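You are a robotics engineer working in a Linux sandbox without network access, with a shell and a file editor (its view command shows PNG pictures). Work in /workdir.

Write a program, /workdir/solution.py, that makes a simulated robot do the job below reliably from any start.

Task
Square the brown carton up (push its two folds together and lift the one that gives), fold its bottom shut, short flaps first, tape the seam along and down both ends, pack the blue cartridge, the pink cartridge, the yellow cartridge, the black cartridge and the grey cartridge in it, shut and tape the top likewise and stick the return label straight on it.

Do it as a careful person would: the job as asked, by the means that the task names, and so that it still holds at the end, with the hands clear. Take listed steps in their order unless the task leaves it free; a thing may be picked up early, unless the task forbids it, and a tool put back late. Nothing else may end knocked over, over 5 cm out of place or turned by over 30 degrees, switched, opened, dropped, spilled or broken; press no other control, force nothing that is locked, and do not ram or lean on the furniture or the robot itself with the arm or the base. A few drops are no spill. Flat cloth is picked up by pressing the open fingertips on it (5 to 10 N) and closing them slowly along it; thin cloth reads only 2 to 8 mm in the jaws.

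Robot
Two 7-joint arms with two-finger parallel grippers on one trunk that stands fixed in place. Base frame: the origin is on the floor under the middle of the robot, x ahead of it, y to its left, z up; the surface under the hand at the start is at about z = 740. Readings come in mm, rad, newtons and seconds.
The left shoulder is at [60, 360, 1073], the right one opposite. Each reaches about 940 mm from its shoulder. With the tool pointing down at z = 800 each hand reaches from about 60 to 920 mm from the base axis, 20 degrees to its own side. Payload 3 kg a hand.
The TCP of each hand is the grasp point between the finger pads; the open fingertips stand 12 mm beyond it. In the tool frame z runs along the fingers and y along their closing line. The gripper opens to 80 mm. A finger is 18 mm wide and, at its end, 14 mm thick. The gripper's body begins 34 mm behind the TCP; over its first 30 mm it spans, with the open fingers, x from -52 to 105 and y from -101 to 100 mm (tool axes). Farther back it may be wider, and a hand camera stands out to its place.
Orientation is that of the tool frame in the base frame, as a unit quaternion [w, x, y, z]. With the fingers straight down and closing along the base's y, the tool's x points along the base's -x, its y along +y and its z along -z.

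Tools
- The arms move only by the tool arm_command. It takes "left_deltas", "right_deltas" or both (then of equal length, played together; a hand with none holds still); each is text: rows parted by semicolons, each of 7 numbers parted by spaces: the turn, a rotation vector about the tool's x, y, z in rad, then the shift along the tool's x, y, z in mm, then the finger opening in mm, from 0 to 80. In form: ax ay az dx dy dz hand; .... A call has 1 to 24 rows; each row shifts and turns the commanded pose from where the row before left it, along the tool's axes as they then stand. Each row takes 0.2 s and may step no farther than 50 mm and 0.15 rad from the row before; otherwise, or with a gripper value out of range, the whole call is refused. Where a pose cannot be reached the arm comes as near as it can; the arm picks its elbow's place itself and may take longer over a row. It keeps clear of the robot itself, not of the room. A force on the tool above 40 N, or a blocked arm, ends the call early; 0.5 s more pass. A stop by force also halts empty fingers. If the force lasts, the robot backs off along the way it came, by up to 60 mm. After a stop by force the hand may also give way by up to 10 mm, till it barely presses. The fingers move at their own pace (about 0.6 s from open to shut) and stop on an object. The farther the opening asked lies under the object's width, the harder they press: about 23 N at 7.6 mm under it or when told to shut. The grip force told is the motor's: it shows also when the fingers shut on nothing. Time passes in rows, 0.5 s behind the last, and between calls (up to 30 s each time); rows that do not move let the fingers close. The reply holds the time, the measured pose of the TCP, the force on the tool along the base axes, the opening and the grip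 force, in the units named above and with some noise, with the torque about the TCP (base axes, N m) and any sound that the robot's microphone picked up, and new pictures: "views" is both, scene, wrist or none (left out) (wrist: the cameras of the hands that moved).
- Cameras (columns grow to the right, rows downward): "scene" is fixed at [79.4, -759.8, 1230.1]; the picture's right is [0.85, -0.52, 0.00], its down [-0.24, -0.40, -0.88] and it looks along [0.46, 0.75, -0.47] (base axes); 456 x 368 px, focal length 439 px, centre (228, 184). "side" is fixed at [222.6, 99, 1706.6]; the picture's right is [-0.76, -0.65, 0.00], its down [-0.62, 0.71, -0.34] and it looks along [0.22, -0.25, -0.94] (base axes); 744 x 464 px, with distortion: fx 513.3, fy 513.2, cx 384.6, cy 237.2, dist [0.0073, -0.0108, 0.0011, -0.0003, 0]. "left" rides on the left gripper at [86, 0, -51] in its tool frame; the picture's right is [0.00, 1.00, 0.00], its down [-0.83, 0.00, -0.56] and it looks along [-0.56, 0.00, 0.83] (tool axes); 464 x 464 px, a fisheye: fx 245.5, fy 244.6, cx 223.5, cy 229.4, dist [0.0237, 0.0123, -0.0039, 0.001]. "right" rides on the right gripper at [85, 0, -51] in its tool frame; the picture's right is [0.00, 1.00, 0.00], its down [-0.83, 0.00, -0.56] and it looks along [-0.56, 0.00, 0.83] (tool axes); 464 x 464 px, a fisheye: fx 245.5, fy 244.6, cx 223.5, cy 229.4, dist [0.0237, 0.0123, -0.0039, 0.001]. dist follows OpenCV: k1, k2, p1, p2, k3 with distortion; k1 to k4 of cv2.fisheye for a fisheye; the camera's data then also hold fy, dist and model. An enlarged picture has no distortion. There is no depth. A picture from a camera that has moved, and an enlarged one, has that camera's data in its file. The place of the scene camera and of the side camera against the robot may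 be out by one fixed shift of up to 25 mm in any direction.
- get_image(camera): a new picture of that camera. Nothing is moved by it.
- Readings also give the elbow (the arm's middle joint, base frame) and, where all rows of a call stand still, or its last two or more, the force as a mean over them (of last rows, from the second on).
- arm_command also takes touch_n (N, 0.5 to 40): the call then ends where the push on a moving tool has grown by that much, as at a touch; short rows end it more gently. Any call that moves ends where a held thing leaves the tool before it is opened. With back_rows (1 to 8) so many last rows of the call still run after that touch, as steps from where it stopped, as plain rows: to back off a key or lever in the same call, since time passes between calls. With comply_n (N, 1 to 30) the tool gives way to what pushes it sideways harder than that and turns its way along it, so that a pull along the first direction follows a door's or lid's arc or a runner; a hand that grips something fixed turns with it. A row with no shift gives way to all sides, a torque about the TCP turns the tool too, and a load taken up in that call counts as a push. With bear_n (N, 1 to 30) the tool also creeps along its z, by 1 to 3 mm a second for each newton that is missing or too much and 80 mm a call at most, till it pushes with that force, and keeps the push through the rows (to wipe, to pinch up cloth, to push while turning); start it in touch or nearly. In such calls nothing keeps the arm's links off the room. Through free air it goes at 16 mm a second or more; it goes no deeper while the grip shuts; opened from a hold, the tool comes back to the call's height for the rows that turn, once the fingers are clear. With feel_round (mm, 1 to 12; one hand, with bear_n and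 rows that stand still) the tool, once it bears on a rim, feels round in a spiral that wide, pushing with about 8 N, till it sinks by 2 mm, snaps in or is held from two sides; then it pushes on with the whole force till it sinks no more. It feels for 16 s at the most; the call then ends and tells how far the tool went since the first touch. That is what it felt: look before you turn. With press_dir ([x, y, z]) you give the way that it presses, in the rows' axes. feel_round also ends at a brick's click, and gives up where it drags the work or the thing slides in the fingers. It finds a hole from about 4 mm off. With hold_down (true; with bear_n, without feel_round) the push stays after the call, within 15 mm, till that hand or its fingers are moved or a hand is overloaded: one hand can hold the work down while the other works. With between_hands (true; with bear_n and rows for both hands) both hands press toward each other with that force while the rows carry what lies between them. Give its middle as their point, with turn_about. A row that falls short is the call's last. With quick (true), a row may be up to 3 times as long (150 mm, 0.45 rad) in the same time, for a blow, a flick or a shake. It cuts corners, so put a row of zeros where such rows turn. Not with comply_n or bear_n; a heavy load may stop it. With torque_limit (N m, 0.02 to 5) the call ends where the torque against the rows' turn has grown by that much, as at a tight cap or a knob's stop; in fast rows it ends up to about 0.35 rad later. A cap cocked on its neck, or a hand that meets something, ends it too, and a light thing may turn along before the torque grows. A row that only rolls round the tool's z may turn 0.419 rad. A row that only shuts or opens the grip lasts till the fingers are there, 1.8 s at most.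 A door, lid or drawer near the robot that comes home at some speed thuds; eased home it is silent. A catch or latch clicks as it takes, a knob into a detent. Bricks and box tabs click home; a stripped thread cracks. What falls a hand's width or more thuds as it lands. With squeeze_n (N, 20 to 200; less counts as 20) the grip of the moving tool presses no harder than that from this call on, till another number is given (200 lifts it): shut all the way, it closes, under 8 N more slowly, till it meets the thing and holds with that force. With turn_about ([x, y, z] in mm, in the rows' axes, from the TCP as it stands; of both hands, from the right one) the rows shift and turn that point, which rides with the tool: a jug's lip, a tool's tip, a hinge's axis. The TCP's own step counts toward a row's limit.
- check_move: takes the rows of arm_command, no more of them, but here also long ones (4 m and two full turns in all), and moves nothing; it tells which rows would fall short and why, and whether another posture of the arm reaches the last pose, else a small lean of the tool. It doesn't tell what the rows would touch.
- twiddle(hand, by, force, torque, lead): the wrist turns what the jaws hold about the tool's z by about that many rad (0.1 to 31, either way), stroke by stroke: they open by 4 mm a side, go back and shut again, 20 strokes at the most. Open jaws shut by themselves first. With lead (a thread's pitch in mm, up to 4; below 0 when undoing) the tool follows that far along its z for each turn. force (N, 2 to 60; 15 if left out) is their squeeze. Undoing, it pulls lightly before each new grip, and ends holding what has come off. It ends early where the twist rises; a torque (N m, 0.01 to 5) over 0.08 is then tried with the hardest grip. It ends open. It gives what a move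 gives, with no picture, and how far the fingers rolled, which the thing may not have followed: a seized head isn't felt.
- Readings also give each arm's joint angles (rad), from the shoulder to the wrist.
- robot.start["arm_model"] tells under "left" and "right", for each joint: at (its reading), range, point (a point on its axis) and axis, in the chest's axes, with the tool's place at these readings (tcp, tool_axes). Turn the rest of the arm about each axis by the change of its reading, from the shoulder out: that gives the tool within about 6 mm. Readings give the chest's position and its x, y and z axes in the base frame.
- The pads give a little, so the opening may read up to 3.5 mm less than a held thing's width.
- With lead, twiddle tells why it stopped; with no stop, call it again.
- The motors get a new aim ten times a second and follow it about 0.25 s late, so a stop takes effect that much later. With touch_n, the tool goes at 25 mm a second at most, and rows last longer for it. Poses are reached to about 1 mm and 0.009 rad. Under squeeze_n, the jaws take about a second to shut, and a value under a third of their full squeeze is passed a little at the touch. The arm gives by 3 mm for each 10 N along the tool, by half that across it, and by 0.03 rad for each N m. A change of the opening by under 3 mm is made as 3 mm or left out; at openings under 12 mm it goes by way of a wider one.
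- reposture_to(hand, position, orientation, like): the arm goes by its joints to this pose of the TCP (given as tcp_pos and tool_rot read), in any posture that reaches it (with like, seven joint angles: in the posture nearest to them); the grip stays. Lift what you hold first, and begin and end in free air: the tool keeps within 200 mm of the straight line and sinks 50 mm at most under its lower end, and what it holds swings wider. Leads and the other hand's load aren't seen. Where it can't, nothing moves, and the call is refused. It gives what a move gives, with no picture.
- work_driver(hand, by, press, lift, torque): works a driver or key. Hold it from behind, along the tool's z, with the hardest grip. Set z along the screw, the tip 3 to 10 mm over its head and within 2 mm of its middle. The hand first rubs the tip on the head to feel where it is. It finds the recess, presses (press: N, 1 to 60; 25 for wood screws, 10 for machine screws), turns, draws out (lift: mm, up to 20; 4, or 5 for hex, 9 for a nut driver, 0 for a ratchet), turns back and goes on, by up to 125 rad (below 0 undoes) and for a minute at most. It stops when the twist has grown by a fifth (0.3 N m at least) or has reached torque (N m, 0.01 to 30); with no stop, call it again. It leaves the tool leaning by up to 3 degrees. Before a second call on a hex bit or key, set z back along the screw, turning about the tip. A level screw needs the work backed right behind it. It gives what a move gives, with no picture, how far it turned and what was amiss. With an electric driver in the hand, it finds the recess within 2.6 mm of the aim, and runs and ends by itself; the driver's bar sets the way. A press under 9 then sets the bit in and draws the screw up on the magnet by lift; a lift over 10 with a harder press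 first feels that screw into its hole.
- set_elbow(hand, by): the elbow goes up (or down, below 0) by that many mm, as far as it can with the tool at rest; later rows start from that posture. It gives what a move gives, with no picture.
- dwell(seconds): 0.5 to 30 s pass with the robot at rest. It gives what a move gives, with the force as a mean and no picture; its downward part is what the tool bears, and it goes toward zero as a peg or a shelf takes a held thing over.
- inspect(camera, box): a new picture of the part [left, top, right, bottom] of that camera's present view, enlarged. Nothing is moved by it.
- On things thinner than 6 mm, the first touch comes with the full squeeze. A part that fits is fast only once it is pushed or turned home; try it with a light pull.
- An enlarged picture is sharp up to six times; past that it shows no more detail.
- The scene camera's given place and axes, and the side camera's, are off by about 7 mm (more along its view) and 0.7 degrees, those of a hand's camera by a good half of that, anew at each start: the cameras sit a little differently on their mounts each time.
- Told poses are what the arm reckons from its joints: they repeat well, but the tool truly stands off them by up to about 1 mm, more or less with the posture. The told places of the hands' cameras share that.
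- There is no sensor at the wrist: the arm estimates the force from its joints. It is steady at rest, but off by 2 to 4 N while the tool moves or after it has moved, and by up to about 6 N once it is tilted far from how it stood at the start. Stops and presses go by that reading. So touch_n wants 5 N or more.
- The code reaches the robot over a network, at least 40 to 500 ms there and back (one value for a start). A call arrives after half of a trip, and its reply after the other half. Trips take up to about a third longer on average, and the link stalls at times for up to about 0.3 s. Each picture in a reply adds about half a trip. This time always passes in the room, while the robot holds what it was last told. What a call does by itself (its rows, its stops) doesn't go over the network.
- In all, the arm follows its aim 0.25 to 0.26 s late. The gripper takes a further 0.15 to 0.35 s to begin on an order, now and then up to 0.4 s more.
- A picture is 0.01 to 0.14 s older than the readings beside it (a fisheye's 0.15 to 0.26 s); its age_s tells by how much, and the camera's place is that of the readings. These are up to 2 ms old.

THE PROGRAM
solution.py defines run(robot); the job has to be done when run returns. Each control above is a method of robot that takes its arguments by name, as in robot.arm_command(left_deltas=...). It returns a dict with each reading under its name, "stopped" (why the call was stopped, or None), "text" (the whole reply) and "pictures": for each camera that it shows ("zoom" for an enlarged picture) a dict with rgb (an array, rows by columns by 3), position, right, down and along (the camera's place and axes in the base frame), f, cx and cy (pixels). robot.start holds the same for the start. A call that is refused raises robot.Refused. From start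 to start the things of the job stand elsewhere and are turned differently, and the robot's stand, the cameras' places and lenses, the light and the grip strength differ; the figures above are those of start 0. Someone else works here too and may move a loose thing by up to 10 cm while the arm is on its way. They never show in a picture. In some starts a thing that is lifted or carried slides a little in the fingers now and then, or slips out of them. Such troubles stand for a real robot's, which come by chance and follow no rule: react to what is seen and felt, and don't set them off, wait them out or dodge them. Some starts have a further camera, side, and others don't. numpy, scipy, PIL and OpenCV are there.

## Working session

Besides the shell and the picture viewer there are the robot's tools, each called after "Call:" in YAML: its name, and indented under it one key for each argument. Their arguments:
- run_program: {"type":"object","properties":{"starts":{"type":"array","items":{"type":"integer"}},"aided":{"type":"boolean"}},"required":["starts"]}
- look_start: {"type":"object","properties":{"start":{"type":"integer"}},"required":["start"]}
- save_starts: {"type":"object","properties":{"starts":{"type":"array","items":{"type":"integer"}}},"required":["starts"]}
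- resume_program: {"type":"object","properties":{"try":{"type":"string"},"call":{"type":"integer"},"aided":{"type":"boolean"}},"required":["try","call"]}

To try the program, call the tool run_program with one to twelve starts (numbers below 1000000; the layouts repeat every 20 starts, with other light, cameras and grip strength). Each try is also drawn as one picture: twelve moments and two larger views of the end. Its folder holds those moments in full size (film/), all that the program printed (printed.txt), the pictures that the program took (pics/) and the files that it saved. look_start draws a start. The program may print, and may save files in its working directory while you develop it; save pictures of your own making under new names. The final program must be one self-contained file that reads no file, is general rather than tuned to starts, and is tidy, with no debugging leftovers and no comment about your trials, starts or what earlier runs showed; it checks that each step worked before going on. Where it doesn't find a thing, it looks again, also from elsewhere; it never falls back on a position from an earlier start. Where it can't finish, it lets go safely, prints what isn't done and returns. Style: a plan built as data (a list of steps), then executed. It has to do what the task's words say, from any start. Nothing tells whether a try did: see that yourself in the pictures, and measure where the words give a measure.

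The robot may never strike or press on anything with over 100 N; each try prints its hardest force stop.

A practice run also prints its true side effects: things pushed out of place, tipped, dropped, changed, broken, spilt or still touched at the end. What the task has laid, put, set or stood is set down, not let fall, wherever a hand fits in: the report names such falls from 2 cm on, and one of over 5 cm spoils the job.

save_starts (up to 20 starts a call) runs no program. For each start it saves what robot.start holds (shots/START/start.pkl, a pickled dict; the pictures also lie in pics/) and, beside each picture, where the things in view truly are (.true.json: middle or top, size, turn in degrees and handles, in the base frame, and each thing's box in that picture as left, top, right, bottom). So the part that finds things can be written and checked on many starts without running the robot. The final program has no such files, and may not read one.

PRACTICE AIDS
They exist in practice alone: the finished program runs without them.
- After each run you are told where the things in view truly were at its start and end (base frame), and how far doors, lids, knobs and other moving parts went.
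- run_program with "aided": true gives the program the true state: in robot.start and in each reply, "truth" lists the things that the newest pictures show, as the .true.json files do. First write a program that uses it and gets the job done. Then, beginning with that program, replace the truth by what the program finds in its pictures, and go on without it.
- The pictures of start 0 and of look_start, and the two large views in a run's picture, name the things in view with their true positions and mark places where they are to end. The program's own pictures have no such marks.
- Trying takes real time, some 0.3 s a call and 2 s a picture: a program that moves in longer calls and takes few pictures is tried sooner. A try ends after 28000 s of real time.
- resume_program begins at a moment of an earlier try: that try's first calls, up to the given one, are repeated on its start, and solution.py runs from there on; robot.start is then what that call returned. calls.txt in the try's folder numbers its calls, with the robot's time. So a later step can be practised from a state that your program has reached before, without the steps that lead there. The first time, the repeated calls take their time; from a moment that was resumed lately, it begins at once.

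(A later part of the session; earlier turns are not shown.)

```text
truly, at the start (base frame, mm): brown carton middle [534.0, -313.0, 742.0], turned -93.0 degrees; blue cartridge middle [394.0, -69.0, 764.0], turned -87.0 degrees; brown carton inside top [489.0, -310.0, 818.0], turned -93.0 degrees; pink cartridge middle [450.0, -68.0, 764.0], turned -92.0 degrees; yellow cartridge middle [506.0, -68.0, 764.0], turned -88.0 degrees; black cartridge middle [562.0, -67.0, 764.0], turned -86.0 degrees; grey cartridge middle [618.0, -66.0, 764.0], turned -91.0 degrees; return label middle [452.0, 94.0, 815.0], turned -101.0 degrees; brown carton front bottom flap middle [445.0, -308.0, 742.0], turned to 0.0 degrees (shut 90.0, open 0.0); brown carton left bottom flap middle [451.0, -273.0, 748.0], turned to 0.0 degrees (shut 90.0, open 0.0); brown carton back bottom flap middle [436.0, -457.0, 751.0], turned to 0.0 degrees (shut 90.0, open 0.0); brown carton left wall middle [536.0, -278.0, 748.0], turned to 2.0 degrees (shut 90.0, open 0.0); brown carton back wall middle [525.0, -462.0, 751.0], turned to 178.0 degrees (shut 90.0, open 0.0); brown carton right bottom flap middle [438.0, -493.0, 744.0], turned to -0.0 degrees (shut 90.0, open 0.0); brown carton right wall middle [523.0, -498.0, 744.0], turned to 2.0 degrees (shut 90.0, open 0.0); brown carton left top flap middle [621.0, -283.0, 748.0], turned to 0.0 degrees (shut 90.0, open 0.0)
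truly, at the end (base frame, mm): brown carton middle [507.0, -395.0, 792.0], turned -114.0 degrees; blue cartridge middle [383.0, -345.0, 767.0], turned 66.0 degrees; brown carton inside top [437.0, -363.0, 748.0], turned -114.0 degrees; pink cartridge middle [493.0, -392.0, 765.0], turned 66.0 degrees; yellow cartridge middle [470.0, -383.0, 765.0], turned 66.0 degrees; black cartridge middle [447.0, -374.0, 765.0], turned 66.0 degrees; grey cartridge middle [424.0, -364.0, 765.0], turned 65.0 degrees; return label middle [401.0, -342.0, 845.0], turned 156.0 degrees; brown carton right top flap middle [406.0, -432.0, 838.0], turned to 91.7 degrees (shut 90.0, open 0.0); brown carton right wall middle [391.0, -467.0, 792.0], turned to 88.5 degrees (shut 90.0, open 0.0); green tape gun middle [510.0, -694.0, 769.0], turned -27.0 degrees; green two-by-four brick middle [601.0, 500.0, 752.0], turned 91.0 degrees; brown carton front top flap middle [473.0, -379.0, 843.0], turned to 90.1 degrees (shut 90.0, open 0.0); brown carton back top flap middle [400.0, -351.0, 843.0], turned to 90.3 degrees (shut 90.0, open 0.0); blue two-by-two brick middle [661.0, 483.0, 752.0], turned -92.0 degrees; black two-by-four building plate middle [732.0, 469.0, 745.0], turned -89.0 degrees
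truly, parts that move: brown carton front bottom flap turns from 90 (shut) to 0 (open) degrees: 0 at the start, 0 to 90.3 on the way, 90 at the end; brown carton left bottom flap turns from 90 (shut) to 0 (open) degrees: 0 at the start, 0 to 147.4 on the way, 89.7 at the end; brown carton back bottom flap turns from 90 (shut) to 0 (open) degrees: 0 at the start, -2 to 90.3 on the way, 90 at the end; brown carton left wall turns from 90 (shut) to 0 (open) degrees: 2 at the start, 2 to 96 on the way, 88.5 at the end; brown carton back wall turns from 90 (shut) to 0 (open) degrees: 178 at the start, 45 to 178 on the way, 91.5 at the end; brown carton right bottom flap turns from 90 (shut) to 0 (open) degrees: -0 at the start, -0 to 151.2 on the way, 89.7 at the end; brown carton right wall turns from 90 (shut) to 0 (open) degrees: 2 at the start, 2 to 135 on the way, 88.5 at the end; brown carton left top flap turns from 90 (shut) to 0 (open) degrees: 0 at the start, 0 to 149.9 on the way, 90.5 at the end
Could not pack the pink cartridge: the cartridge is not between the fingers
Could not fold the long top flaps: the left and the right hand fell short of its pose
The carton is packed, taped and labelled.

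start 113: the program ran to its end; ended at 1310 s after 588 calls; force stops 0; side effects: blue cartridge was let fall 2 cm into its place; black cartridge was let fall 2 cm into its place; picture: runs/118_start113/film.png
truly, at the start (base frame, mm): brown carton middle [446.0, -76.0, 742.0], turned -75.0 degrees; blue cartridge middle [353.0, 143.0, 764.0], turned -93.0 degrees; brown carton inside top [403.0, -87.0, 818.0], turned -75.0 degrees; pink cartridge middle [409.0, 138.0, 764.0], turned -98.0 degrees; yellow cartridge middle [465.0, 134.0, 764.0], turned -94.0 degrees; black cartridge middle [521.0, 129.0, 764.0], turned -92.0 degrees; grey cartridge middle [576.0, 125.0, 764.0], turned -97.0 degrees; return label middle [417.0, 284.0, 815.0], turned -84.0 degrees; brown carton back top flap middle [571.0, -197.0, 751.0], turned to 0.0 degrees (shut 90.0, open 0.0); brown carton back wall middle [485.0, -220.0, 751.0], turned to 178.0 degrees (shut 90.0, open 0.0); brown carton front top flap middle [531.0, -52.0, 742.0], turned to 0.0 degrees (shut 90.0, open 0.0); brown carton left top flap middle [518.0, -19.0, 748.0], turned to 0.0 degrees (shut 90.0, open 0.0); brown carton left wall middle [436.0, -42.0, 748.0], turned to 2.0 degrees (shut 90.0, open 0.0); brown carton back bottom flap middle [400.0, -244.0, 751.0], turned to 0.0 degrees (shut 90.0, open 0.0); carton leaflet middle [811.0, -105.0, 873.0], turned -105.0 degrees; brown carton front bottom flap middle [360.0, -99.0, 742.0], turned to 0.0 degrees (shut 90.0, open 0.0)
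truly, at the end (base frame, mm): brown carton middle [511.0, -189.0, 792.0], turned -103.0 degrees; blue cartridge middle [379.0, -159.0, 765.0], turned -102.0 degrees; brown carton inside top [436.0, -172.0, 748.0], turned -103.0 degrees; pink cartridge middle [495.0, -185.0, 767.0], turned -104.0 degrees; yellow cartridge middle [472.0, -181.0, 767.0], turned -104.0 degrees; black cartridge middle [446.0, -184.0, 766.0], turned -104.0 degrees; grey cartridge middle [425.0, -170.0, 767.0], turned -104.0 degrees; return label middle [396.0, -155.0, 845.0], turned 167.0 degrees; label feeder middle [449.0, 287.0, 777.0], turned -84.0 degrees; green tape gun middle [445.0, -481.0, 769.0], turned -22.0 degrees; cartridge tray middle [465.0, 134.0, 747.0], turned -95.0 degrees
truly, parts that move: brown carton back top flap turns from 90 (shut) to 0 (open) degrees: 0 at the start, -136.6 to 90.3 on the way, 90.2 at the end; brown carton back wall turns from 90 (shut) to 0 (open) degrees: 178 at the start, 45 to 178 on the way, 91.6 at the end; brown carton front top flap turns from 90 (shut) to 0 (open) degrees: 0 at the start, -145 to 90.3 on the way, 90.1 at the end; brown carton left top flap turns from 90 (shut) to 0 (open) degrees: 0 at the start, 0 to 146.5 on the way, 89.9 at the end; brown carton left wall turns from 90 (shut) to 0 (open) degrees: 2 at the start, 2 to 135 on the way, 88.4 at the end; brown carton back bottom flap turns from 90 (shut) to 0 (open) degrees: 0 at the start, -2.1 to 90.3 on the way, 90 at the end; brown carton front bottom flap turns from 90 (shut) to 0 (open) degrees: 0 at the start, 0 to 90.3 on the way, 90 at the end; brown carton left bottom flap turns from 90 (shut) to 0 (open) degrees: 0 at the start, 0 to 146.1 on the way, 89.7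 at the end
The carton is packed, taped and labelled.

start 118: the program ran to its end; ended at 1262 s after 589 calls; force stops 0; side effects: yellow cartridge was let fall 2 cm into its place; black cartridge was let fall 2 cm into its place; picture: runs/118_start118/film.png
truly, at the start (base frame, mm): brown carton middle [514.0, -165.0, 742.0], turned -112.0 degrees; blue cartridge middle [570.0, 42.0, 764.0], turned 90.0 degrees; brown carton inside top [473.0, -149.0, 818.0], turned -112.0 degrees; pink cartridge middle [514.0, 44.0, 764.0], turned 85.0 degrees; yellow cartridge middle [458.0, 46.0, 764.0], turned 89.0 degrees; black cartridge middle [402.0, 48.0, 764.0], turned 91.0 degrees; grey cartridge middle [346.0, 50.0, 764.0], turned 86.0 degrees; return label middle [513.0, 210.0, 815.0], turned -74.0 degrees; label feeder middle [545.0, 219.0, 777.0], turned -74.0 degrees; brown carton left wall middle [527.0, -132.0, 748.0], turned to 2.0 degrees (shut 90.0, open 0.0); brown carton back wall middle [459.0, -305.0, 751.0], turned to 178.0 degrees (shut 90.0, open 0.0); brown carton front top flap middle [597.0, -198.0, 742.0], turned to 0.0 degrees (shut 90.0, open 0.0); brown carton left top flap middle [606.0, -164.0, 748.0], turned to 0.0 degrees (shut 90.0, open 0.0); brown carton back top flap middle [542.0, -337.0, 751.0], turned to 0.0 degrees (shut 90.0, open 0.0); brown carton front bottom flap middle [432.0, -132.0, 742.0], turned to 0.0 degrees (shut 90.0, open 0.0); brown carton left bottom flap middle [448.0, -101.0, 748.0], turned to 0.0 degrees (shut 90.0, open 0.0)
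truly, at the end (base frame, mm): brown carton middle [509.0, -280.0, 792.0], turned -109.0 degrees; blue cartridge middle [383.0, -236.0, 767.0], turned 71.0 degrees; brown carton inside top [436.0, -255.0, 748.0], turned -109.0 degrees; pink cartridge middle [494.0, -279.0, 765.0], turned 72.0 degrees; yellow cartridge middle [470.0, -272.0, 765.0], turned 71.0 degrees; black cartridge middle [446.0, -265.0, 765.0], turned 71.0 degrees; grey cartridge middle [425.0, -250.0, 767.0], turned 70.0 degrees; return label middle [397.0, -236.0, 845.0], turned 161.0 degrees; label feeder middle [545.0, 219.0, 777.0], turned -74.0 degrees; green tape gun middle [499.0, -512.0, 769.0], turned -7.0 degrees; brown carton right top flap middle [410.0, -327.0, 839.0], turned to 90.0 degrees (shut 90.0, open 0.0); brown carton right wall middle [399.0, -364.0, 792.0], turned to 87.5 degrees (shut 90.0, open 0.0); green two-by-four brick middle [601.0, 650.0, 752.0], turned 91.0 degrees; blue two-by-two brick middle [661.0, 633.0, 752.0], turned -92.0 degrees
truly, parts that move: brown carton left wall turns from 90 (shut) to 0 (open) degrees: 2 at the start, 2 to 96.4 on the way, 87.5 at the end; brown carton back wall turns from 90 (shut) to 0 (open) degrees: 178 at the start, 45 to 178 on the way, 92.5 at the end; brown carton front top flap turns from 90 (shut) to 0 (open) degrees: 0 at the start, -135.8 to 90.3 on the way, 90.1 at the end; brown carton left top flap turns from 90 (shut) to 0 (open) degrees: 0 at the start, 0 to 151.8 on the way, 90.5 at the end; brown carton back top flap turns from 90 (shut) to 0 (open) degrees: 0 at the start, -145.7 to 90.3 on the way, 90.3 at the end; brown carton front bottom flap turns from 90 (shut) to 0 (open) degrees: 0 at the start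, -0.3 to 90.3 on the way, 90 at the end; brown carton left bottom flap turns from 90 (shut) to 0 (open) degrees: 0 at the start, 0 to 147.9 on the way, 89.7 at the end; brown carton back bottom flap turns from 90 (shut) to 0 (open) degrees: 0 at the start, -2.1 to 90.3 on the way, 90 at the end
The carton is packed, taped and labelled.
```

```bash
cd /workdir && cp solution.py old/final_118.py && cat fin.py && python3 fin.py 118 && ls runs/118_start89 runs/118_start89/film
```

```text
import sys,glob
from PIL import Image, ImageDraw
ds=sorted(glob.glob('runs/%s_*'%sys.argv[1])); ims=[]
for d in ds:
    im=Image.open(sorted(glob.glob(d+'/film/*.png'))[-1]).convert('RGB'); im.thumbnail((400,400)); ImageDraw.Draw(im).text((4,4),d[5:],fill=(255,0,0)); ims.append(im)
w,h=max(i.width for i in ims),max(i.height for i in ims); c=Image.new('RGB',(4*w,-(-len(ims)//4)*h))
for k,i in enumerate(ims): c.paste(i,(k%4*w,k//4*h))
c.save('v/m.png')
runs/118_start89:
calls.txt
film
film.png
pics
printed.txt
solution.py

runs/118_start89/film:
00_0s.png
01_72s.png
02_111s.png
03_163s.png
04_238s.png
05_334s.png
06_518s.png
07_715s.png
08_935s.png
09_1095s.png
10_1279s.png
11_1498s.png
```

View /workdir/v/m.png

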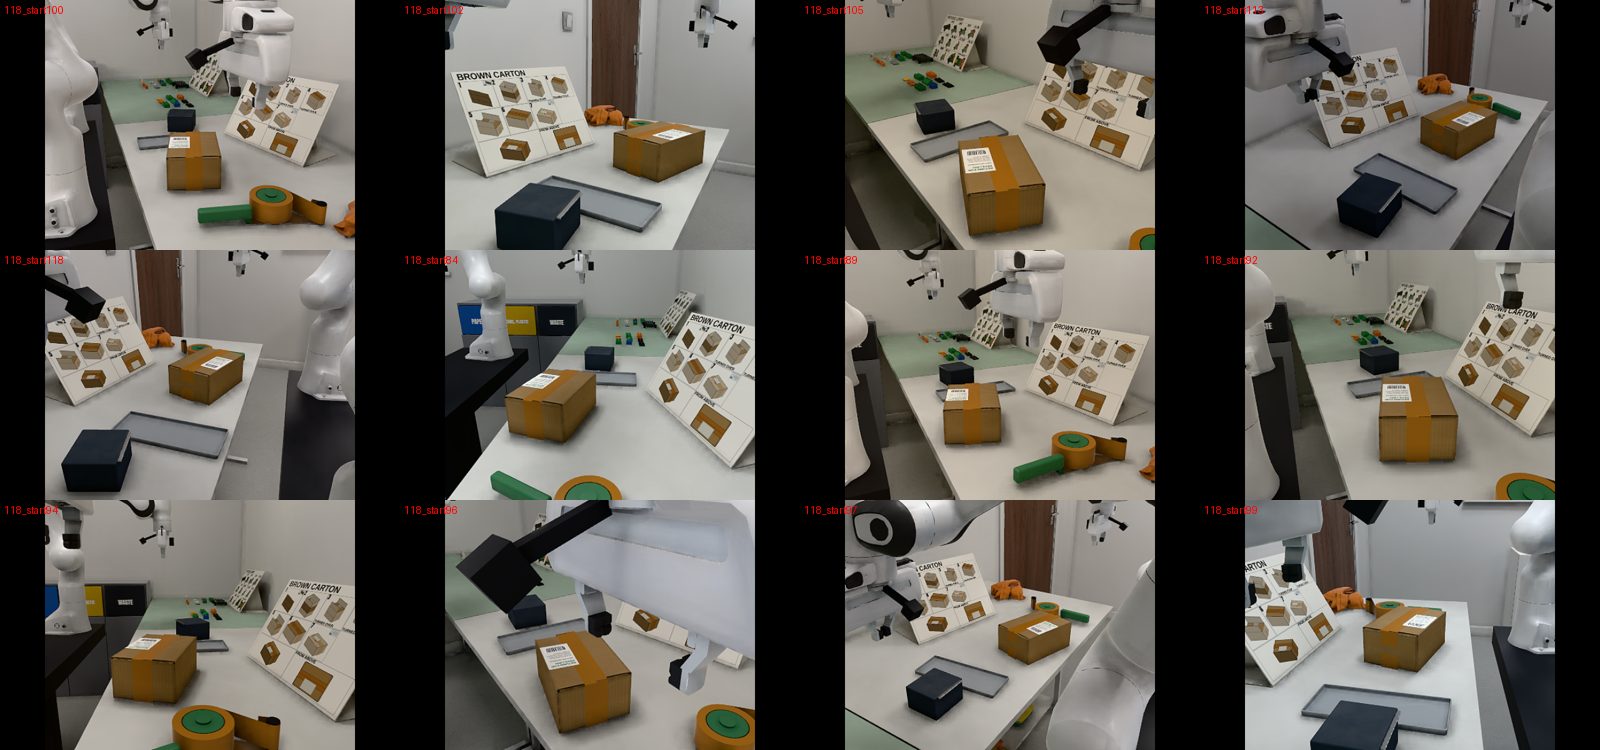

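```bash
cd /workdir && head -c 600 runs/118_start89/calls.txt; echo; grep -n -i "stopped" runs/118_start89/calls.txt | cut -c1-260 | tail -30; tail -60 runs/118_start89/calls.txt | cut -c1-200
```

```text
1 1.5 s arm_command
2 4.5 s reposture_to
3 7.3 s reposture_to
4 8.4 s arm_command
5 8.8 s get_image
6 9.4 s get_image
7 12.1 s reposture_to
8 15.1 s reposture_to
9 16.1 s arm_command
10 16.6 s get_image
11 17.2 s get_image
12 20.1 s reposture_to
13 22.7 s reposture_to
14 23.9 s arm_command
15 24.3 s get_image
16 24.9 s get_image
17 28.4 s reposture_to
18 31.2 s reposture_to
19 32.3 s arm_command
20 32.8 s get_image
21 33.3 s get_image
22 66.7 s reposture_to
23 69.9 s reposture_to
24 71.0 s arm_command
25 71.4 s get_image
26 72.0 s get_image
27 74.8 s reposture_to
28 79.1 s reposture_to
29 82.6
541 1347.2 s arm_command
542 1347.6 s get_image
543 1348.2 s get_image
544 1350.8 s arm_command
545 1353.7 s reposture_to
546 1355.4 s arm_command
547 1359.2 s reposture_to
548 1360.8 s arm_command
549 1361.2 s get_image
550 1363.5 s arm_command
551 1366.0 s reposture_to
552 1368.7 s arm_command
553 1370.7 s arm_command
554 1372.6 s arm_command
555 1374.5 s arm_command
556 1376.6 s arm_command
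557 1381.9 s arm_command
558 1383.6 s arm_command
559 1390.3 s reposture_to
560 1391.6 s arm_command
561 1393.5 s arm_command
562 1399.2 s arm_command
563 1400.5 s arm_command
564 1402.9 s reposture_to
565 1404.8 s arm_command
566 1407.8 s arm_command
567 1410.1 s arm_command
568 1415.0 s arm_command
569 1416.9 s arm_command
570 1418.0 s arm_command
571 1423.7 s arm_command
572 1425.4 s arm_command
573 1427.7 s arm_command
574 1430.2 s arm_command
575 1435.6 s reposture_to
576 1438.0 s reposture_to
577 1441.0 s reposture_to
578 1443.1 s reposture_to
579 1445.0 s arm_command
580 1445.4 s get_image
581 1445.9 s get_image
582 1450.1 s reposture_to
583 1453.5 s reposture_to
584 1454.8 s arm_command
585 1455.3 s get_image
586 1457.5 s arm_command
587 1461.2 s reposture_to
588 1463.9 s arm_command
589 1465.8 s arm_command
590 1471.6 s arm_command
591 1474.7 s arm_command
592 1476.5 s arm_command
593 1482.2 s arm_command
594 1485.4 s arm_command
595 1487.9 s arm_command
596 1491.4 s reposture_to
597 1492.7 s arm_command
598 1493.1 s get_image
599 1495.3 s arm_command
600 1497.9 s reposture_to
```

```bash
cd /workdir && grep -n "def \|^class " src/e_job.py && grep -n "def lay_label" -A95 src/e_job.py
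```

```text
3:class Job:
6:    def __init__(self, robot):
21:    def look(self):
27:    def let_go(self):
39:    def part_hands(self):
44:    def around(self, colour):
48:    def note_cartridge(self, views, colour, spot, reach, least=0.55):
53:    def find_cartridge(self, colour):
55:        def match(views, spot):
66:    def survey(self):
89:    def centre_flat(self):
99:    def square(self):
107:        def ease_off():
123:    def overfold(self):
129:        def crease(angle):
157:    def stand_up(self):
167:        def set_down():
182:    def fold_short(self):
194:    def fold_long(self):
207:    def working_yaw(self, point):
212:    def taping_place(self):
217:    def slide_to(self, goal):
240:    def close_on_gun(self, pinch, squeeze=200):
246:    def release_gun(self):
252:    def carton_clearance(self, poses):
256:    def easiest(self, paths):
258:        def drawback(path):
264:    def fetch_gun(self):
284:        def lay():
298:    def find_gun(self):
312:    def gun_way(self, place):
316:    def take_gun(self):
331:    def gun_sits_well(self):
337:    def tape(self):
343:        def poses(stations):
346:        def run(*stations, step, swing=0.14):
350:        def bear_on_seam(hanging):
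359:        def along_and_down():
390:    def lay_gun_down(self):
409:    def return_gun(self):
415:    def check_tape(self):
425:    def flip(self):
440:        def turn_back():
457:    def spread(self):
470:    def best_pinch(self, colour):
483:    def take_cartridge(self, colour, pinch):
495:        def put_back():
506:    def stow(self, held):
531:    def note_packed(self):
539:    def pack(self, colour):
553:    def label_spot(self):
557:    def take_label(self, spot):
568:        def peel():
572:        def go_on():
585:    def stick_label(self, spot, side):
599:    def lay_label(self):
606:    def find_label(self):
613:    def press_label(self):
623:    def finish(self):
631:def shutting(part):
599:    def lay_label(self):
600-        self.look()
601-        spot = self.label_spot()
602-        if not match_label(self.eyes.views.values(), spot, RIM_UPRIGHT + CARD):
603-            self.arms.park('right')
604-            self.stick_label(spot, self.take_label(spot))
605-
606-    def find_label(self):
607-        spot = self.label_spot()
608-        views = self.eyes.scan('right', [looking(spot.shifted(yaw=105), 30, 330)])
609-        label = match_label(views, spot, RIM_UPRIGHT + CARD)
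610-        require(label, 'the label is not on the carton')
611-        return label
612-
613-    def press_label(self):
614-        arms = self.arms
615-        arms.park('left')
616-        label = self.find_label()
617-        arms.approach(TABLE + 260, right=[dabbing(label, 40, 15, 10), dabbing(label, -48, 0)])
618-        for grip, spots in ((10, (40, 18, -4, -26, -48)), (40, (-48, -26, -4, 18, 40))):
619-            arms.move(right=dabbing(label, spots[0], 8, grip), step=8, hold=4)
620-            arms.move(right=[dabbing(label, u, lift, grip) for u in spots for lift in DAB], step=25)
621-        require(self.find_label().near(self.label_spot(), 25, 8), 'the label does not lie straight on the carton')
622-
623-    def finish(self):
624-        self.arms.park(*HANDS)
625-
626-
627-# back: how many earlier steps to redo if this one fails; needed: whether the later ones depend on it
628-Step = namedtuple('Step', 'name action arguments back needed', defaults=((), 0, True))
629-
630-
631-def shutting(part):
632-    return [Step('fold the short %s flaps' % part, Job.fold_short),
633-            Step('fold the long %s flaps' % part, Job.fold_long, back=1),
634-            Step('take the tape gun for the %s' % part, Job.take_gun),
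635-            Step('tape the %s' % part, Job.tape, back=1),
636-            Step('put the tape gun back after the %s' % part, Job.return_gun, needed=False),
637-            Step('check the tape on the %s' % part, Job.check_tape, back=3)]
638-
639-
640-PLAN = [
641-    Step('find the things', Job.survey),
642-    Step('slide the flat carton clear', Job.centre_flat),
643-    Step('push the folds together and open the carton', Job.square),
644-    Step('square the carton', Job.overfold, back=1),
645-    Step('stand the carton bottom up', Job.stand_up, back=2),
646-    *shutting('bottom'),
647-    Step('turn the carton over', Job.flip),
648-    Step('spread the long top flaps', Job.spread),
649-    *(Step('pack the %s cartridge' % colour, Job.pack, (colour,)) for colour in COLOURS),
650-    *shutting('top'),
651-    Step('lay the label on the carton', Job.lay_label),
652-    Step('press the label down', Job.press_label, back=1),
653-    Step('take the hands clear', Job.finish),
654-]
```

```bash
cd /workdir && sed -n 1,130p src/e_job.py
```

```text
# ------------------------------------------------------------------ the job

class Job:
    """The steps of the job. Each looks before it acts and checks afterwards; each may be tried again."""

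    def __init__(self, robot):
        self.arms = Arms(robot)
        self.eyes = Eyes(robot, self.arms)
        self.carton = None          # as it was seen last
        self.seen = None            # the arms' reading at that time
        self.hopes = []             # what it may have become since
        self.put_back = None        # how to get rid of what a hand holds
        self.gun = None             # where the gun lies, if that is known
        self.grasp = GUN_GRASP      # the right hand in the gun's frame
        self.loose = {}             # the cartridges that are still to be packed, by colour
        self.shown = {}             # how much of each colour the carton showed before that cartridge was taken
        self.misses = []            # pinches that did not work
        self.rows = {-1: 0, 1: 0}   # widths of the cartridges along the two long walls
        self.gap = {-1: WIDTH / 2, 1: WIDTH / 2}        # how far the room between them reaches toward each wall

    def look(self):
        if self.seen is not self.arms.reading:
            self.carton = self.eyes.carton([*self.hopes, self.carton], self.gun)
            self.seen, self.hopes = self.arms.reading, []
        return self.carton

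    def let_go(self):
        """Set down what is held and take both hands up and away."""
        arms = self.arms
        put_back, self.put_back = self.put_back, None
        if put_back:
            put_back()
        for hand in HANDS:
            if arms.aim[hand].grip < 12:
                arms.grip(hand, arms.width(hand) + 14)
        arms.rise(*HANDS)
        arms.park(*HANDS)

    def part_hands(self):
        left, right = (self.arms.aim[hand] for hand in HANDS)
        apart = 22 * unit((left.p - right.p) * [1, 1, 0])
        self.arms.move(left=left.moved(apart), right=right.moved(-apart), step=6, slack=30)

    def around(self, colour):
        """The things that stand near a cartridge."""
        return [feeder_block(self.feeder)] + [other for name, other in self.loose.items() if other and name != colour]

    def note_cartridge(self, views, colour, spot, reach, least=0.55):
        cartridge = match_cartridge(views, colour, spot, reach, self.around(colour), least)
        self.loose[colour] = cartridge or self.loose[colour]
        return cartridge and Place(*cartridge.p[:2], 0)

    def find_cartridge(self, colour):
        """Find a cartridge, and see how those next to it lie. If it is lost, a fainter likeness will do."""
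        def match(views, spot):
            for name, other in self.loose.items():
                if name != colour and other and spot.distance(Place(*other.p)) < 95:
                    self.note_cartridge(views, name, Place(*other.p[:2], 0), 30)
            return self.note_cartridge(views, colour, spot, 90, least)

        guess, least = (Place(*self.loose[colour].p[:2], 0), 0.55) if self.loose[colour] else (self.tray, 0.45)
        self.loose[colour] = None
        self.eyes.find(colour + ' cartridge', self.packer, guess,
                       lambda spot: from_above(self.packer, spot), match, near=45)

    def survey(self):
        views = self.eyes.survey()
        flat = Carton(Place(550, -250, -90), None, 1, 0, 0, 0, 0)
        middle = rough_place(views['right'][1::2], brown, lambda place: flat.centred(place).shape(),
                             flat.place, TABLE + 8, 420, range(-180, 0, 6))
        self.carton = flat.centred(middle)
        self.feeder = match_feeder(views['left'])
        bright = [rough_place(views['left'][-1:], ink, cartridge_shape, Place(550, 50, 0), TABLE + 40, 320,
                              range(-180, 0, 15)) for ink in (blue, pink, yellow)]
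        self.tray = Place(*np.median(bright, 0)[:2], 0)
        self.loose = dict.fromkeys(COLOURS)
        row = [self.note_cartridge(views['left'][1::2], colour, self.tray, 200) for colour in COLOURS]
        require(sum(map(bool, row)) > 2, 'the cartridges are not to be seen')
        self.gun = match_gun(views['right'][-1], Place(middle.x, middle.y - 330, 0)) or self.eyes.gun(middle).place
        self.gun_home = self.gun
        self.left_limit = min(place.y for place in row if place) - 58
        right_limit = max(self.gun.at(u, w)[1] + radius for u, w, radius in GUN_OUTLINE)
        edge = table_edge(views['right'][-1], middle)
        spot = max(edge.x + 135, 435), self.left_limit - 240
        self.spot = Place(*spot, 0.6 * yaw_of(spot) - 90)
        self.flat_spot = Place(self.spot.x, (self.left_limit + right_limit) / 2 + 5, -90)
        self.packer = 'left' if self.spot.distance(Place(*self.arms.shoulder('left'))) < 750 else 'right'

    def centre_flat(self):
        arms, flat, goal = self.arms, self.look().middle, self.flat_spot
        self.hopes = [self.carton.centred(goal)]
        way = [pressing_flat(flat.toward(goal, share), -2.5) for share in np.linspace(0, 1, 6)]
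        arms.approach(**by_hand([pressing_flat(flat, 15), *way]))
        arms.move(**way[0], step=4, hold=2)
        arms.move(**by_hand(way[1:]), step=15, swing=0.05)
        arms.move(**pressing_flat(goal, 60))
        require(self.look().middle.near(goal, 12, 6), 'the flat carton did not slide along')

    def square(self):
        arms, flat = self.arms, self.look().place.shifted(WIDTH / 2)
        if self.carton.shear > 15:
            return
        self.hopes = [self.carton._replace(shear=30).centred(flat)]
        squeezes = {2: 23, 7: 23, 12: 20, 20: 14, 30: 10, 40: 7, 50: 6, 60: 5, 70: 5, 80: 5}
        opening = [between_folds(flat, angle, squeeze) for angle, squeeze in squeezes.items()]

        def ease_off():
            """Follow the card as it springs back, so that the raised fold stays where it is."""
            rise = arms.aim['right'].p[2] - TABLE
            angles = [angle for angle in (70, 60, 50, 40, 32, 25) if WIDTH * sin(angle) < rise] or [2]
            arms.move(**by_hand([between_folds(flat, angle, 0) for angle in angles]), step=10)
            arms.move(**between_folds(flat, angles[-1], -16))

        arms.approach(**by_hand([between_folds(flat, 2, -13), *opening]))
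        self.put_back = ease_off
        arms.move(**opening[0], step=3, hold=2)
        arms.move(**opening[1], step=2, hold=1)
        arms.move(**by_hand(opening[2:]), step=6, hold=2)
        self.put_back = None
        ease_off()
        require(self.look().shear > 15, 'the fold did not give')

    def overfold(self):
        """Fold the walls well past square, since the card springs back."""
        arms, tube = self.arms, self.look()
        if tube.shear > 72:
            return

        def crease(angle):
            return fold_line(angle) - WIDTH * cos(angle)
```

```bash
cd /workdir && sed -n 130,345p src/e_job.py
```

```text
            return fold_line(angle) - WIDTH * cos(angle)

        here, low = tube.place.shifted(LENGTH / 2 - crease(tube.shear)), tube.shear - 5
        flat = here.shifted(min(0, (self.flat_spot.at() - here.at()) @ here.u))      # clear of the gun
        self.hopes = [tube._replace(place=flat.shifted(crease(85) + 10 - LENGTH / 2), shear=82)]
        places = {angle: here.toward(flat, (angle - low) / (85 - low)) for angle in sweep(low, 85, 8)}
        rising = [{'left': backstop(place, angle, 5 * cos(angle)), 'right': astride_fold(place, crease(angle), angle)}
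                  for angle, place in places.items()]
        presses = {92: 6, 100: 6, 110: 5.5, 120: 4, 128: 2, 135: 0}
        over = [astride_fold(flat, crease(85), angle, press) for angle, press in presses.items()]
        presses = {120: 1, 110: 3, 100: 4, 90: 4, 84: 1}
        back = [astride_fold(flat, crease(85) + 10, angle, press) for angle, press in presses.items()]
        start = {'left': backstop(here, low, -10), 'right': astride_fold(here, crease(low), low, wider=22)}
        arms.approach(left=[start['left'].moved(Z * 40), rising[-1]['left']],
                      right=[start['right'].moved(Z * 50), *over])
        arms.move(**start, step=10)
        arms.move(**by_hand(rising[:1] * 3))
        arms.move(**by_hand(rising), step=5, hold=1)
        arms.move(right=astride_fold(flat, crease(85), 85, 6), step=3, hold=1)
        arms.shift(flat.u * -12, 'left', step=4)
        arms.shift(flat.u * -110 + Z * 200, 'left')
        arms.move(right=over, step=5)
        arms.wait(4)
        arms.move(right=back, step=6, hold=2)
        arms.shift(Z * 15 + flat.u * 8, 'right', step=3)
        require(self.look().shear > 72, 'the walls sprang back')

    def stand_up(self):
        if self.look().rim:
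            return
        self.slide_to(Place(self.spot.x, min(-210, self.left_limit - 140), -90))
        arms, tube = self.arms, self.carton
        goal = self.spot if self.packer == 'left' else tube.middle
        self.hopes = [tube._replace(place=goal, rim=RIM_INVERTED)]
        pinch, way = standing_up(tube.place, tube.shear, goal, 'left', 20)
        ready = pinch.moved(-45 * pinch.R[:, 2]).opened(40)

        def set_down():
            arms.shift(Z * -40, 'left', step=3, touch=6)
            arms.grip('left', 30)
            arms.shift(-30 * arms.aim['left'].R[:, 2], 'left')

        arms.park('right')
        arms.approach(left=[ready, *way])
        self.put_back = set_down
        arms.move(left=pinch.opened(40), step=12)
        require(1.5 < arms.grip('left', 0) < 6, 'the flap is not between the fingers')
        arms.move(left=way, step=25, swing=0.1)
        self.put_back = None
        set_down()
        require(self.look().rim, 'the carton does not stand')

    def fold_short(self):
        self.slide_to(self.spot)
        arms, (box, rim, shear) = self.arms, self.carton[:3]
        self.hopes = [self.carton.with_flaps(short=88)]
        way = [on_short_flaps(box, rim, np.interp(angle, [30, 90], [shear, 90]), angle) for angle in sweep(0, 156, 8)]
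        arms.approach(**by_hand([on_short_flaps(box, rim, shear, 0, gap=20), *way]))
        arms.move(**by_hand(way), step=8)
        arms.wait(6)
        arms.move(**by_hand(way[:7:-1]), step=12)
        carton = self.look()
        require(min(carton.left, carton.right) > 40, 'a short flap stands up again')

    def fold_long(self):
        self.slide_to(self.spot)
        arms, carton = self.arms, self.carton
        box, rim, start = carton.place, carton.rim, min(carton.near, carton.far)
        self.hopes = [carton.with_flaps(long=38)]
        way = [on_long_flaps(box, rim, angle) for angle in sweep(start, 99, 8)]
        arms.approach(**by_hand([on_long_flaps(box, rim, start, gap=15), *way]))
        arms.move(**by_hand(way), step=7, slack=15)
        arms.wait(10)
        arms.move(**by_hand([on_long_flaps(box, rim, angle) for angle in sweep(90, 15, 10)]), step=12)
        carton = self.look()
        require(min(carton.near, carton.far) > 22, 'a long flap stands up again')

    def working_yaw(self, point):
        """How the gun has to face when it hangs head down at a point, for its butt to clear the arm."""
        offset = point - self.arms.shoulder('right')
        return yaw_of(offset) - np.interp(np.hypot(*offset[:2]), [370, 430, 480, 530, 580], [55, 64, 73, 95, 115])

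    def taping_place(self):
        """Where the carton has to stand for the right arm to run the gun over it and down both ends."""
        place = self.spot._replace(y=np.clip(-330, self.gun_home.at(54)[1] + 258, self.left_limit - 140))
        return place._replace(yaw=self.working_yaw(place.at()) - 90)

    def slide_to(self, goal):
        """Slide and turn the carton on the table between both hands, unless it is there already."""
        arms, carton = self.arms, self.look()
        slack = 22 if carton.rim else 35        # lying, it gives between the hands and lags behind
        if carton.middle.near(goal, slack, 7):
            return
        self.hopes = [carton.centred(goal)]
        height = carton.rim - 26 if carton.rim else TABLE + CARD + 0.8 * WIDTH * sin(carton.shear)
        offset = 0 if carton.rim else 0.3 * WIDTH * cos(carton.shear)
        places = [carton.middle.toward(goal, share).shifted(offset) for share in np.linspace(0, 1, 9)]
        flaps = {True: min(carton.left, carton.right), False: min(carton.near, carton.far)}
        tilts = {ends: 42 if carton.rim and angle < 25 else 15 for ends, angle in flaps.items()
                 if ends or carton.rim and angle > 25}
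        ways = {ends: [squeezing(place, height, -2.5, ends, tilt) for place in places] for ends, tilt in tilts.items()}
        ends = min(ways, key=lambda ends: arms.strain(**by_hand(ways[ends][::4])))
        arms.approach(**by_hand([squeezing(places[0], height, 18, ends, tilts[ends]), *ways[ends]]))
        self.put_back = self.part_hands
        arms.move(**ways[ends][0], step=5, hold=2)
        arms.move(**by_hand(ways[ends]), step=20, swing=0.1, hold=2)
        self.put_back = None
        arms.move(**squeezing(places[-1], height, 20, ends, tilts[ends]), step=6)
        require(self.look().middle.near(goal, slack, 7), 'the carton did not slide along')

    def close_on_gun(self, pinch, squeeze=200):
        """Go down along the fingers to a pinch, whose opening is the width that they are to meet, and shut them."""
        arms, opening = self.arms, pinch.grip + 23
        require(not arms.move(right=pinch.opened(opening), step=5, touch=8), 'the fingers met something on their way')
        require(abs(arms.grip('right', 0, squeeze) - pinch.grip) < 5, 'the gun is not between the fingers')

    def release_gun(self):
        arms = self.arms
        arms.shift(Z * -50, 'right', step=3, touch=6)
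        arms.grip('right', min(80, arms.width('right') + 23))
        arms.shift(-60 * arms.aim['right'].R[:, 2], 'right', step=10)

    def carton_clearance(self, poses):
        carton = standing(self.carton.place, LENGTH + 2 * CARD, WIDTH + 2 * CARD, TABLE, self.carton.rim + 60)
        return min(carton.distances(hand_outline(pose)).min() for pose in poses)

    def easiest(self, paths):
        """Of the right hand's paths, in order of preference, the one that best keeps off its limits and the carton."""
        def drawback(path):
            away = self.arms.climb('right', path[-1].moved(-60 * path[-1].R[:, 2]), SAFE)
            return self.arms.strain(right=path + away) + 10 * (self.carton_clearance(path) < 8)

        return paths[np.argmin([drawback(path) + rank / 3 for rank, path in enumerate(paths)])]

    def fetch_gun(self):
        """Seek the gun and bring it a step nearer to lying in its place. Returns where it may lie then."""
        arms, home = self.arms, self.gun_home
        gun = self.eyes.gun(self.carton.place)
        if gun.lies_well() and gun.place.near(home, 45, 12):
            return gun.place
        pinch, ways = fetching(gun, home)
        (pinch,), way = self.easiest([[pinch.turned(Y, lean)] for lean in (0, 14, 28)]), self.easiest(ways)
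        if self.carton_clearance([pinch]) < 5:
            aside = Place(self.spot.x, self.left_limit - 130, -90)
            if not self.carton.place.near(aside, 22, 7):
                self.slide_to(aside)
                return None
            pinch, *way = (pose.turned(Z, 180) for pose in (pinch, *way))
            require(self.carton_clearance([pinch]) > 2, 'the gun lies too near the carton')
        high = SAFE + (180 if gun.rest in (OVERTURNED, ON_HEAD) else 40)
        up = arms.climb('right', pinch.opened(0), high)
        over = min((carrying(up[-1], arms.climb('right', way[0], high)[-1], turns) for turns in (0, -1, 1)),
                   key=lambda over: arms.strain(right=[pinch, *over]))

        def lay():
            if arms.grip('right', 0) > 10:
                arms.approach(high, right=way)
                arms.move(right=way[1:], step=12, swing=0.08)
                self.release_gun()

        arms.approach(right=[pinch.moved(-90 * pinch.R[:, 2]).opened(pinch.grip + 23), pinch, *over])
        self.close_on_gun(pinch, 24 if gun.rest == OVERTURNED else 200)     # it has to swing in the fingers
        self.put_back = lay
        arms.move(right=up + over, step=14, swing=0.06, slack=300)
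        lay()
        self.put_back = None
        return home

    def find_gun(self):
        """See just how the gun lies in its place. If it lies elsewhere or has fallen, fetch it first."""
        for _ in range(7):
            self.arms.park('left')
            guess, self.gun = self.gun, None
            if guess and guess.near(self.gun_home, 50, 15):
                view, = self.eyes.scan('right', [gun_lying(guess, GUN_GRASP, 170).opened(80)])
                self.gun = match_gun(view, guess)
                if self.gun and self.gun.near(guess, 15, 10) and self.gun.near(self.gun_home, 50, 15):
                    return
            else:
                self.gun = self.fetch_gun()
        raise Trouble('the gun does not lie in its place')

    def gun_way(self, place):
        aloft = self.taping_place().at(z=TABLE + 450) - Y * 260
        return gun_raising(place, self.grasp, aloft, self.working_yaw(aloft))

    def take_gun(self):
        arms = self.arms
        if not self.gun:
            self.find_gun()
        self.slide_to(self.taping_place())
        self.find_gun()
        require(self.carton.place.near(self.taping_place(), 22, 7), 'the carton had to make way for the gun')
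        arms.move(right=gun_lying(self.gun, GUN_GRASP, 50).opened(45))
        self.close_on_gun(gun_lying(self.gun, GUN_GRASP).opened(22))
        self.put_back, self.grasp = self.lay_gun_down, GUN_GRASP
        way, self.gun = self.gun_way(self.gun), None
        arms.move(right=way[0], step=6)
        arms.move(right=way[1:], step=14, swing=0.06, slack=100)
        require(self.gun_sits_well(), 'the gun has slipped')

    def gun_sits_well(self):
        """Note how the gun has turned between the fingers, and tell whether it can still be worked."""
        droop = np.clip(gun_droop(self.eyes.view('right'), self.arms.pose('right')), -10, 22)
        self.grasp = self.grasp._replace(R=leaning(-X, droop, -X))
        return 17 < self.arms.width('right') < 26 and -10 < droop < 12

    def tape(self):
        """Shut the long flaps and tape them together, then run the tape up one end, along and down the other."""
        arms, carton = self.arms, self.carton
        box, rim, start = carton.place, carton.rim, min(carton.near, carton.far, 74)
        self.hopes = [carton.with_flaps(short=90, long=90)]

        def poses(stations):
            return [gun_working(box, rim, self.grasp, *station) for station in stations]
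```

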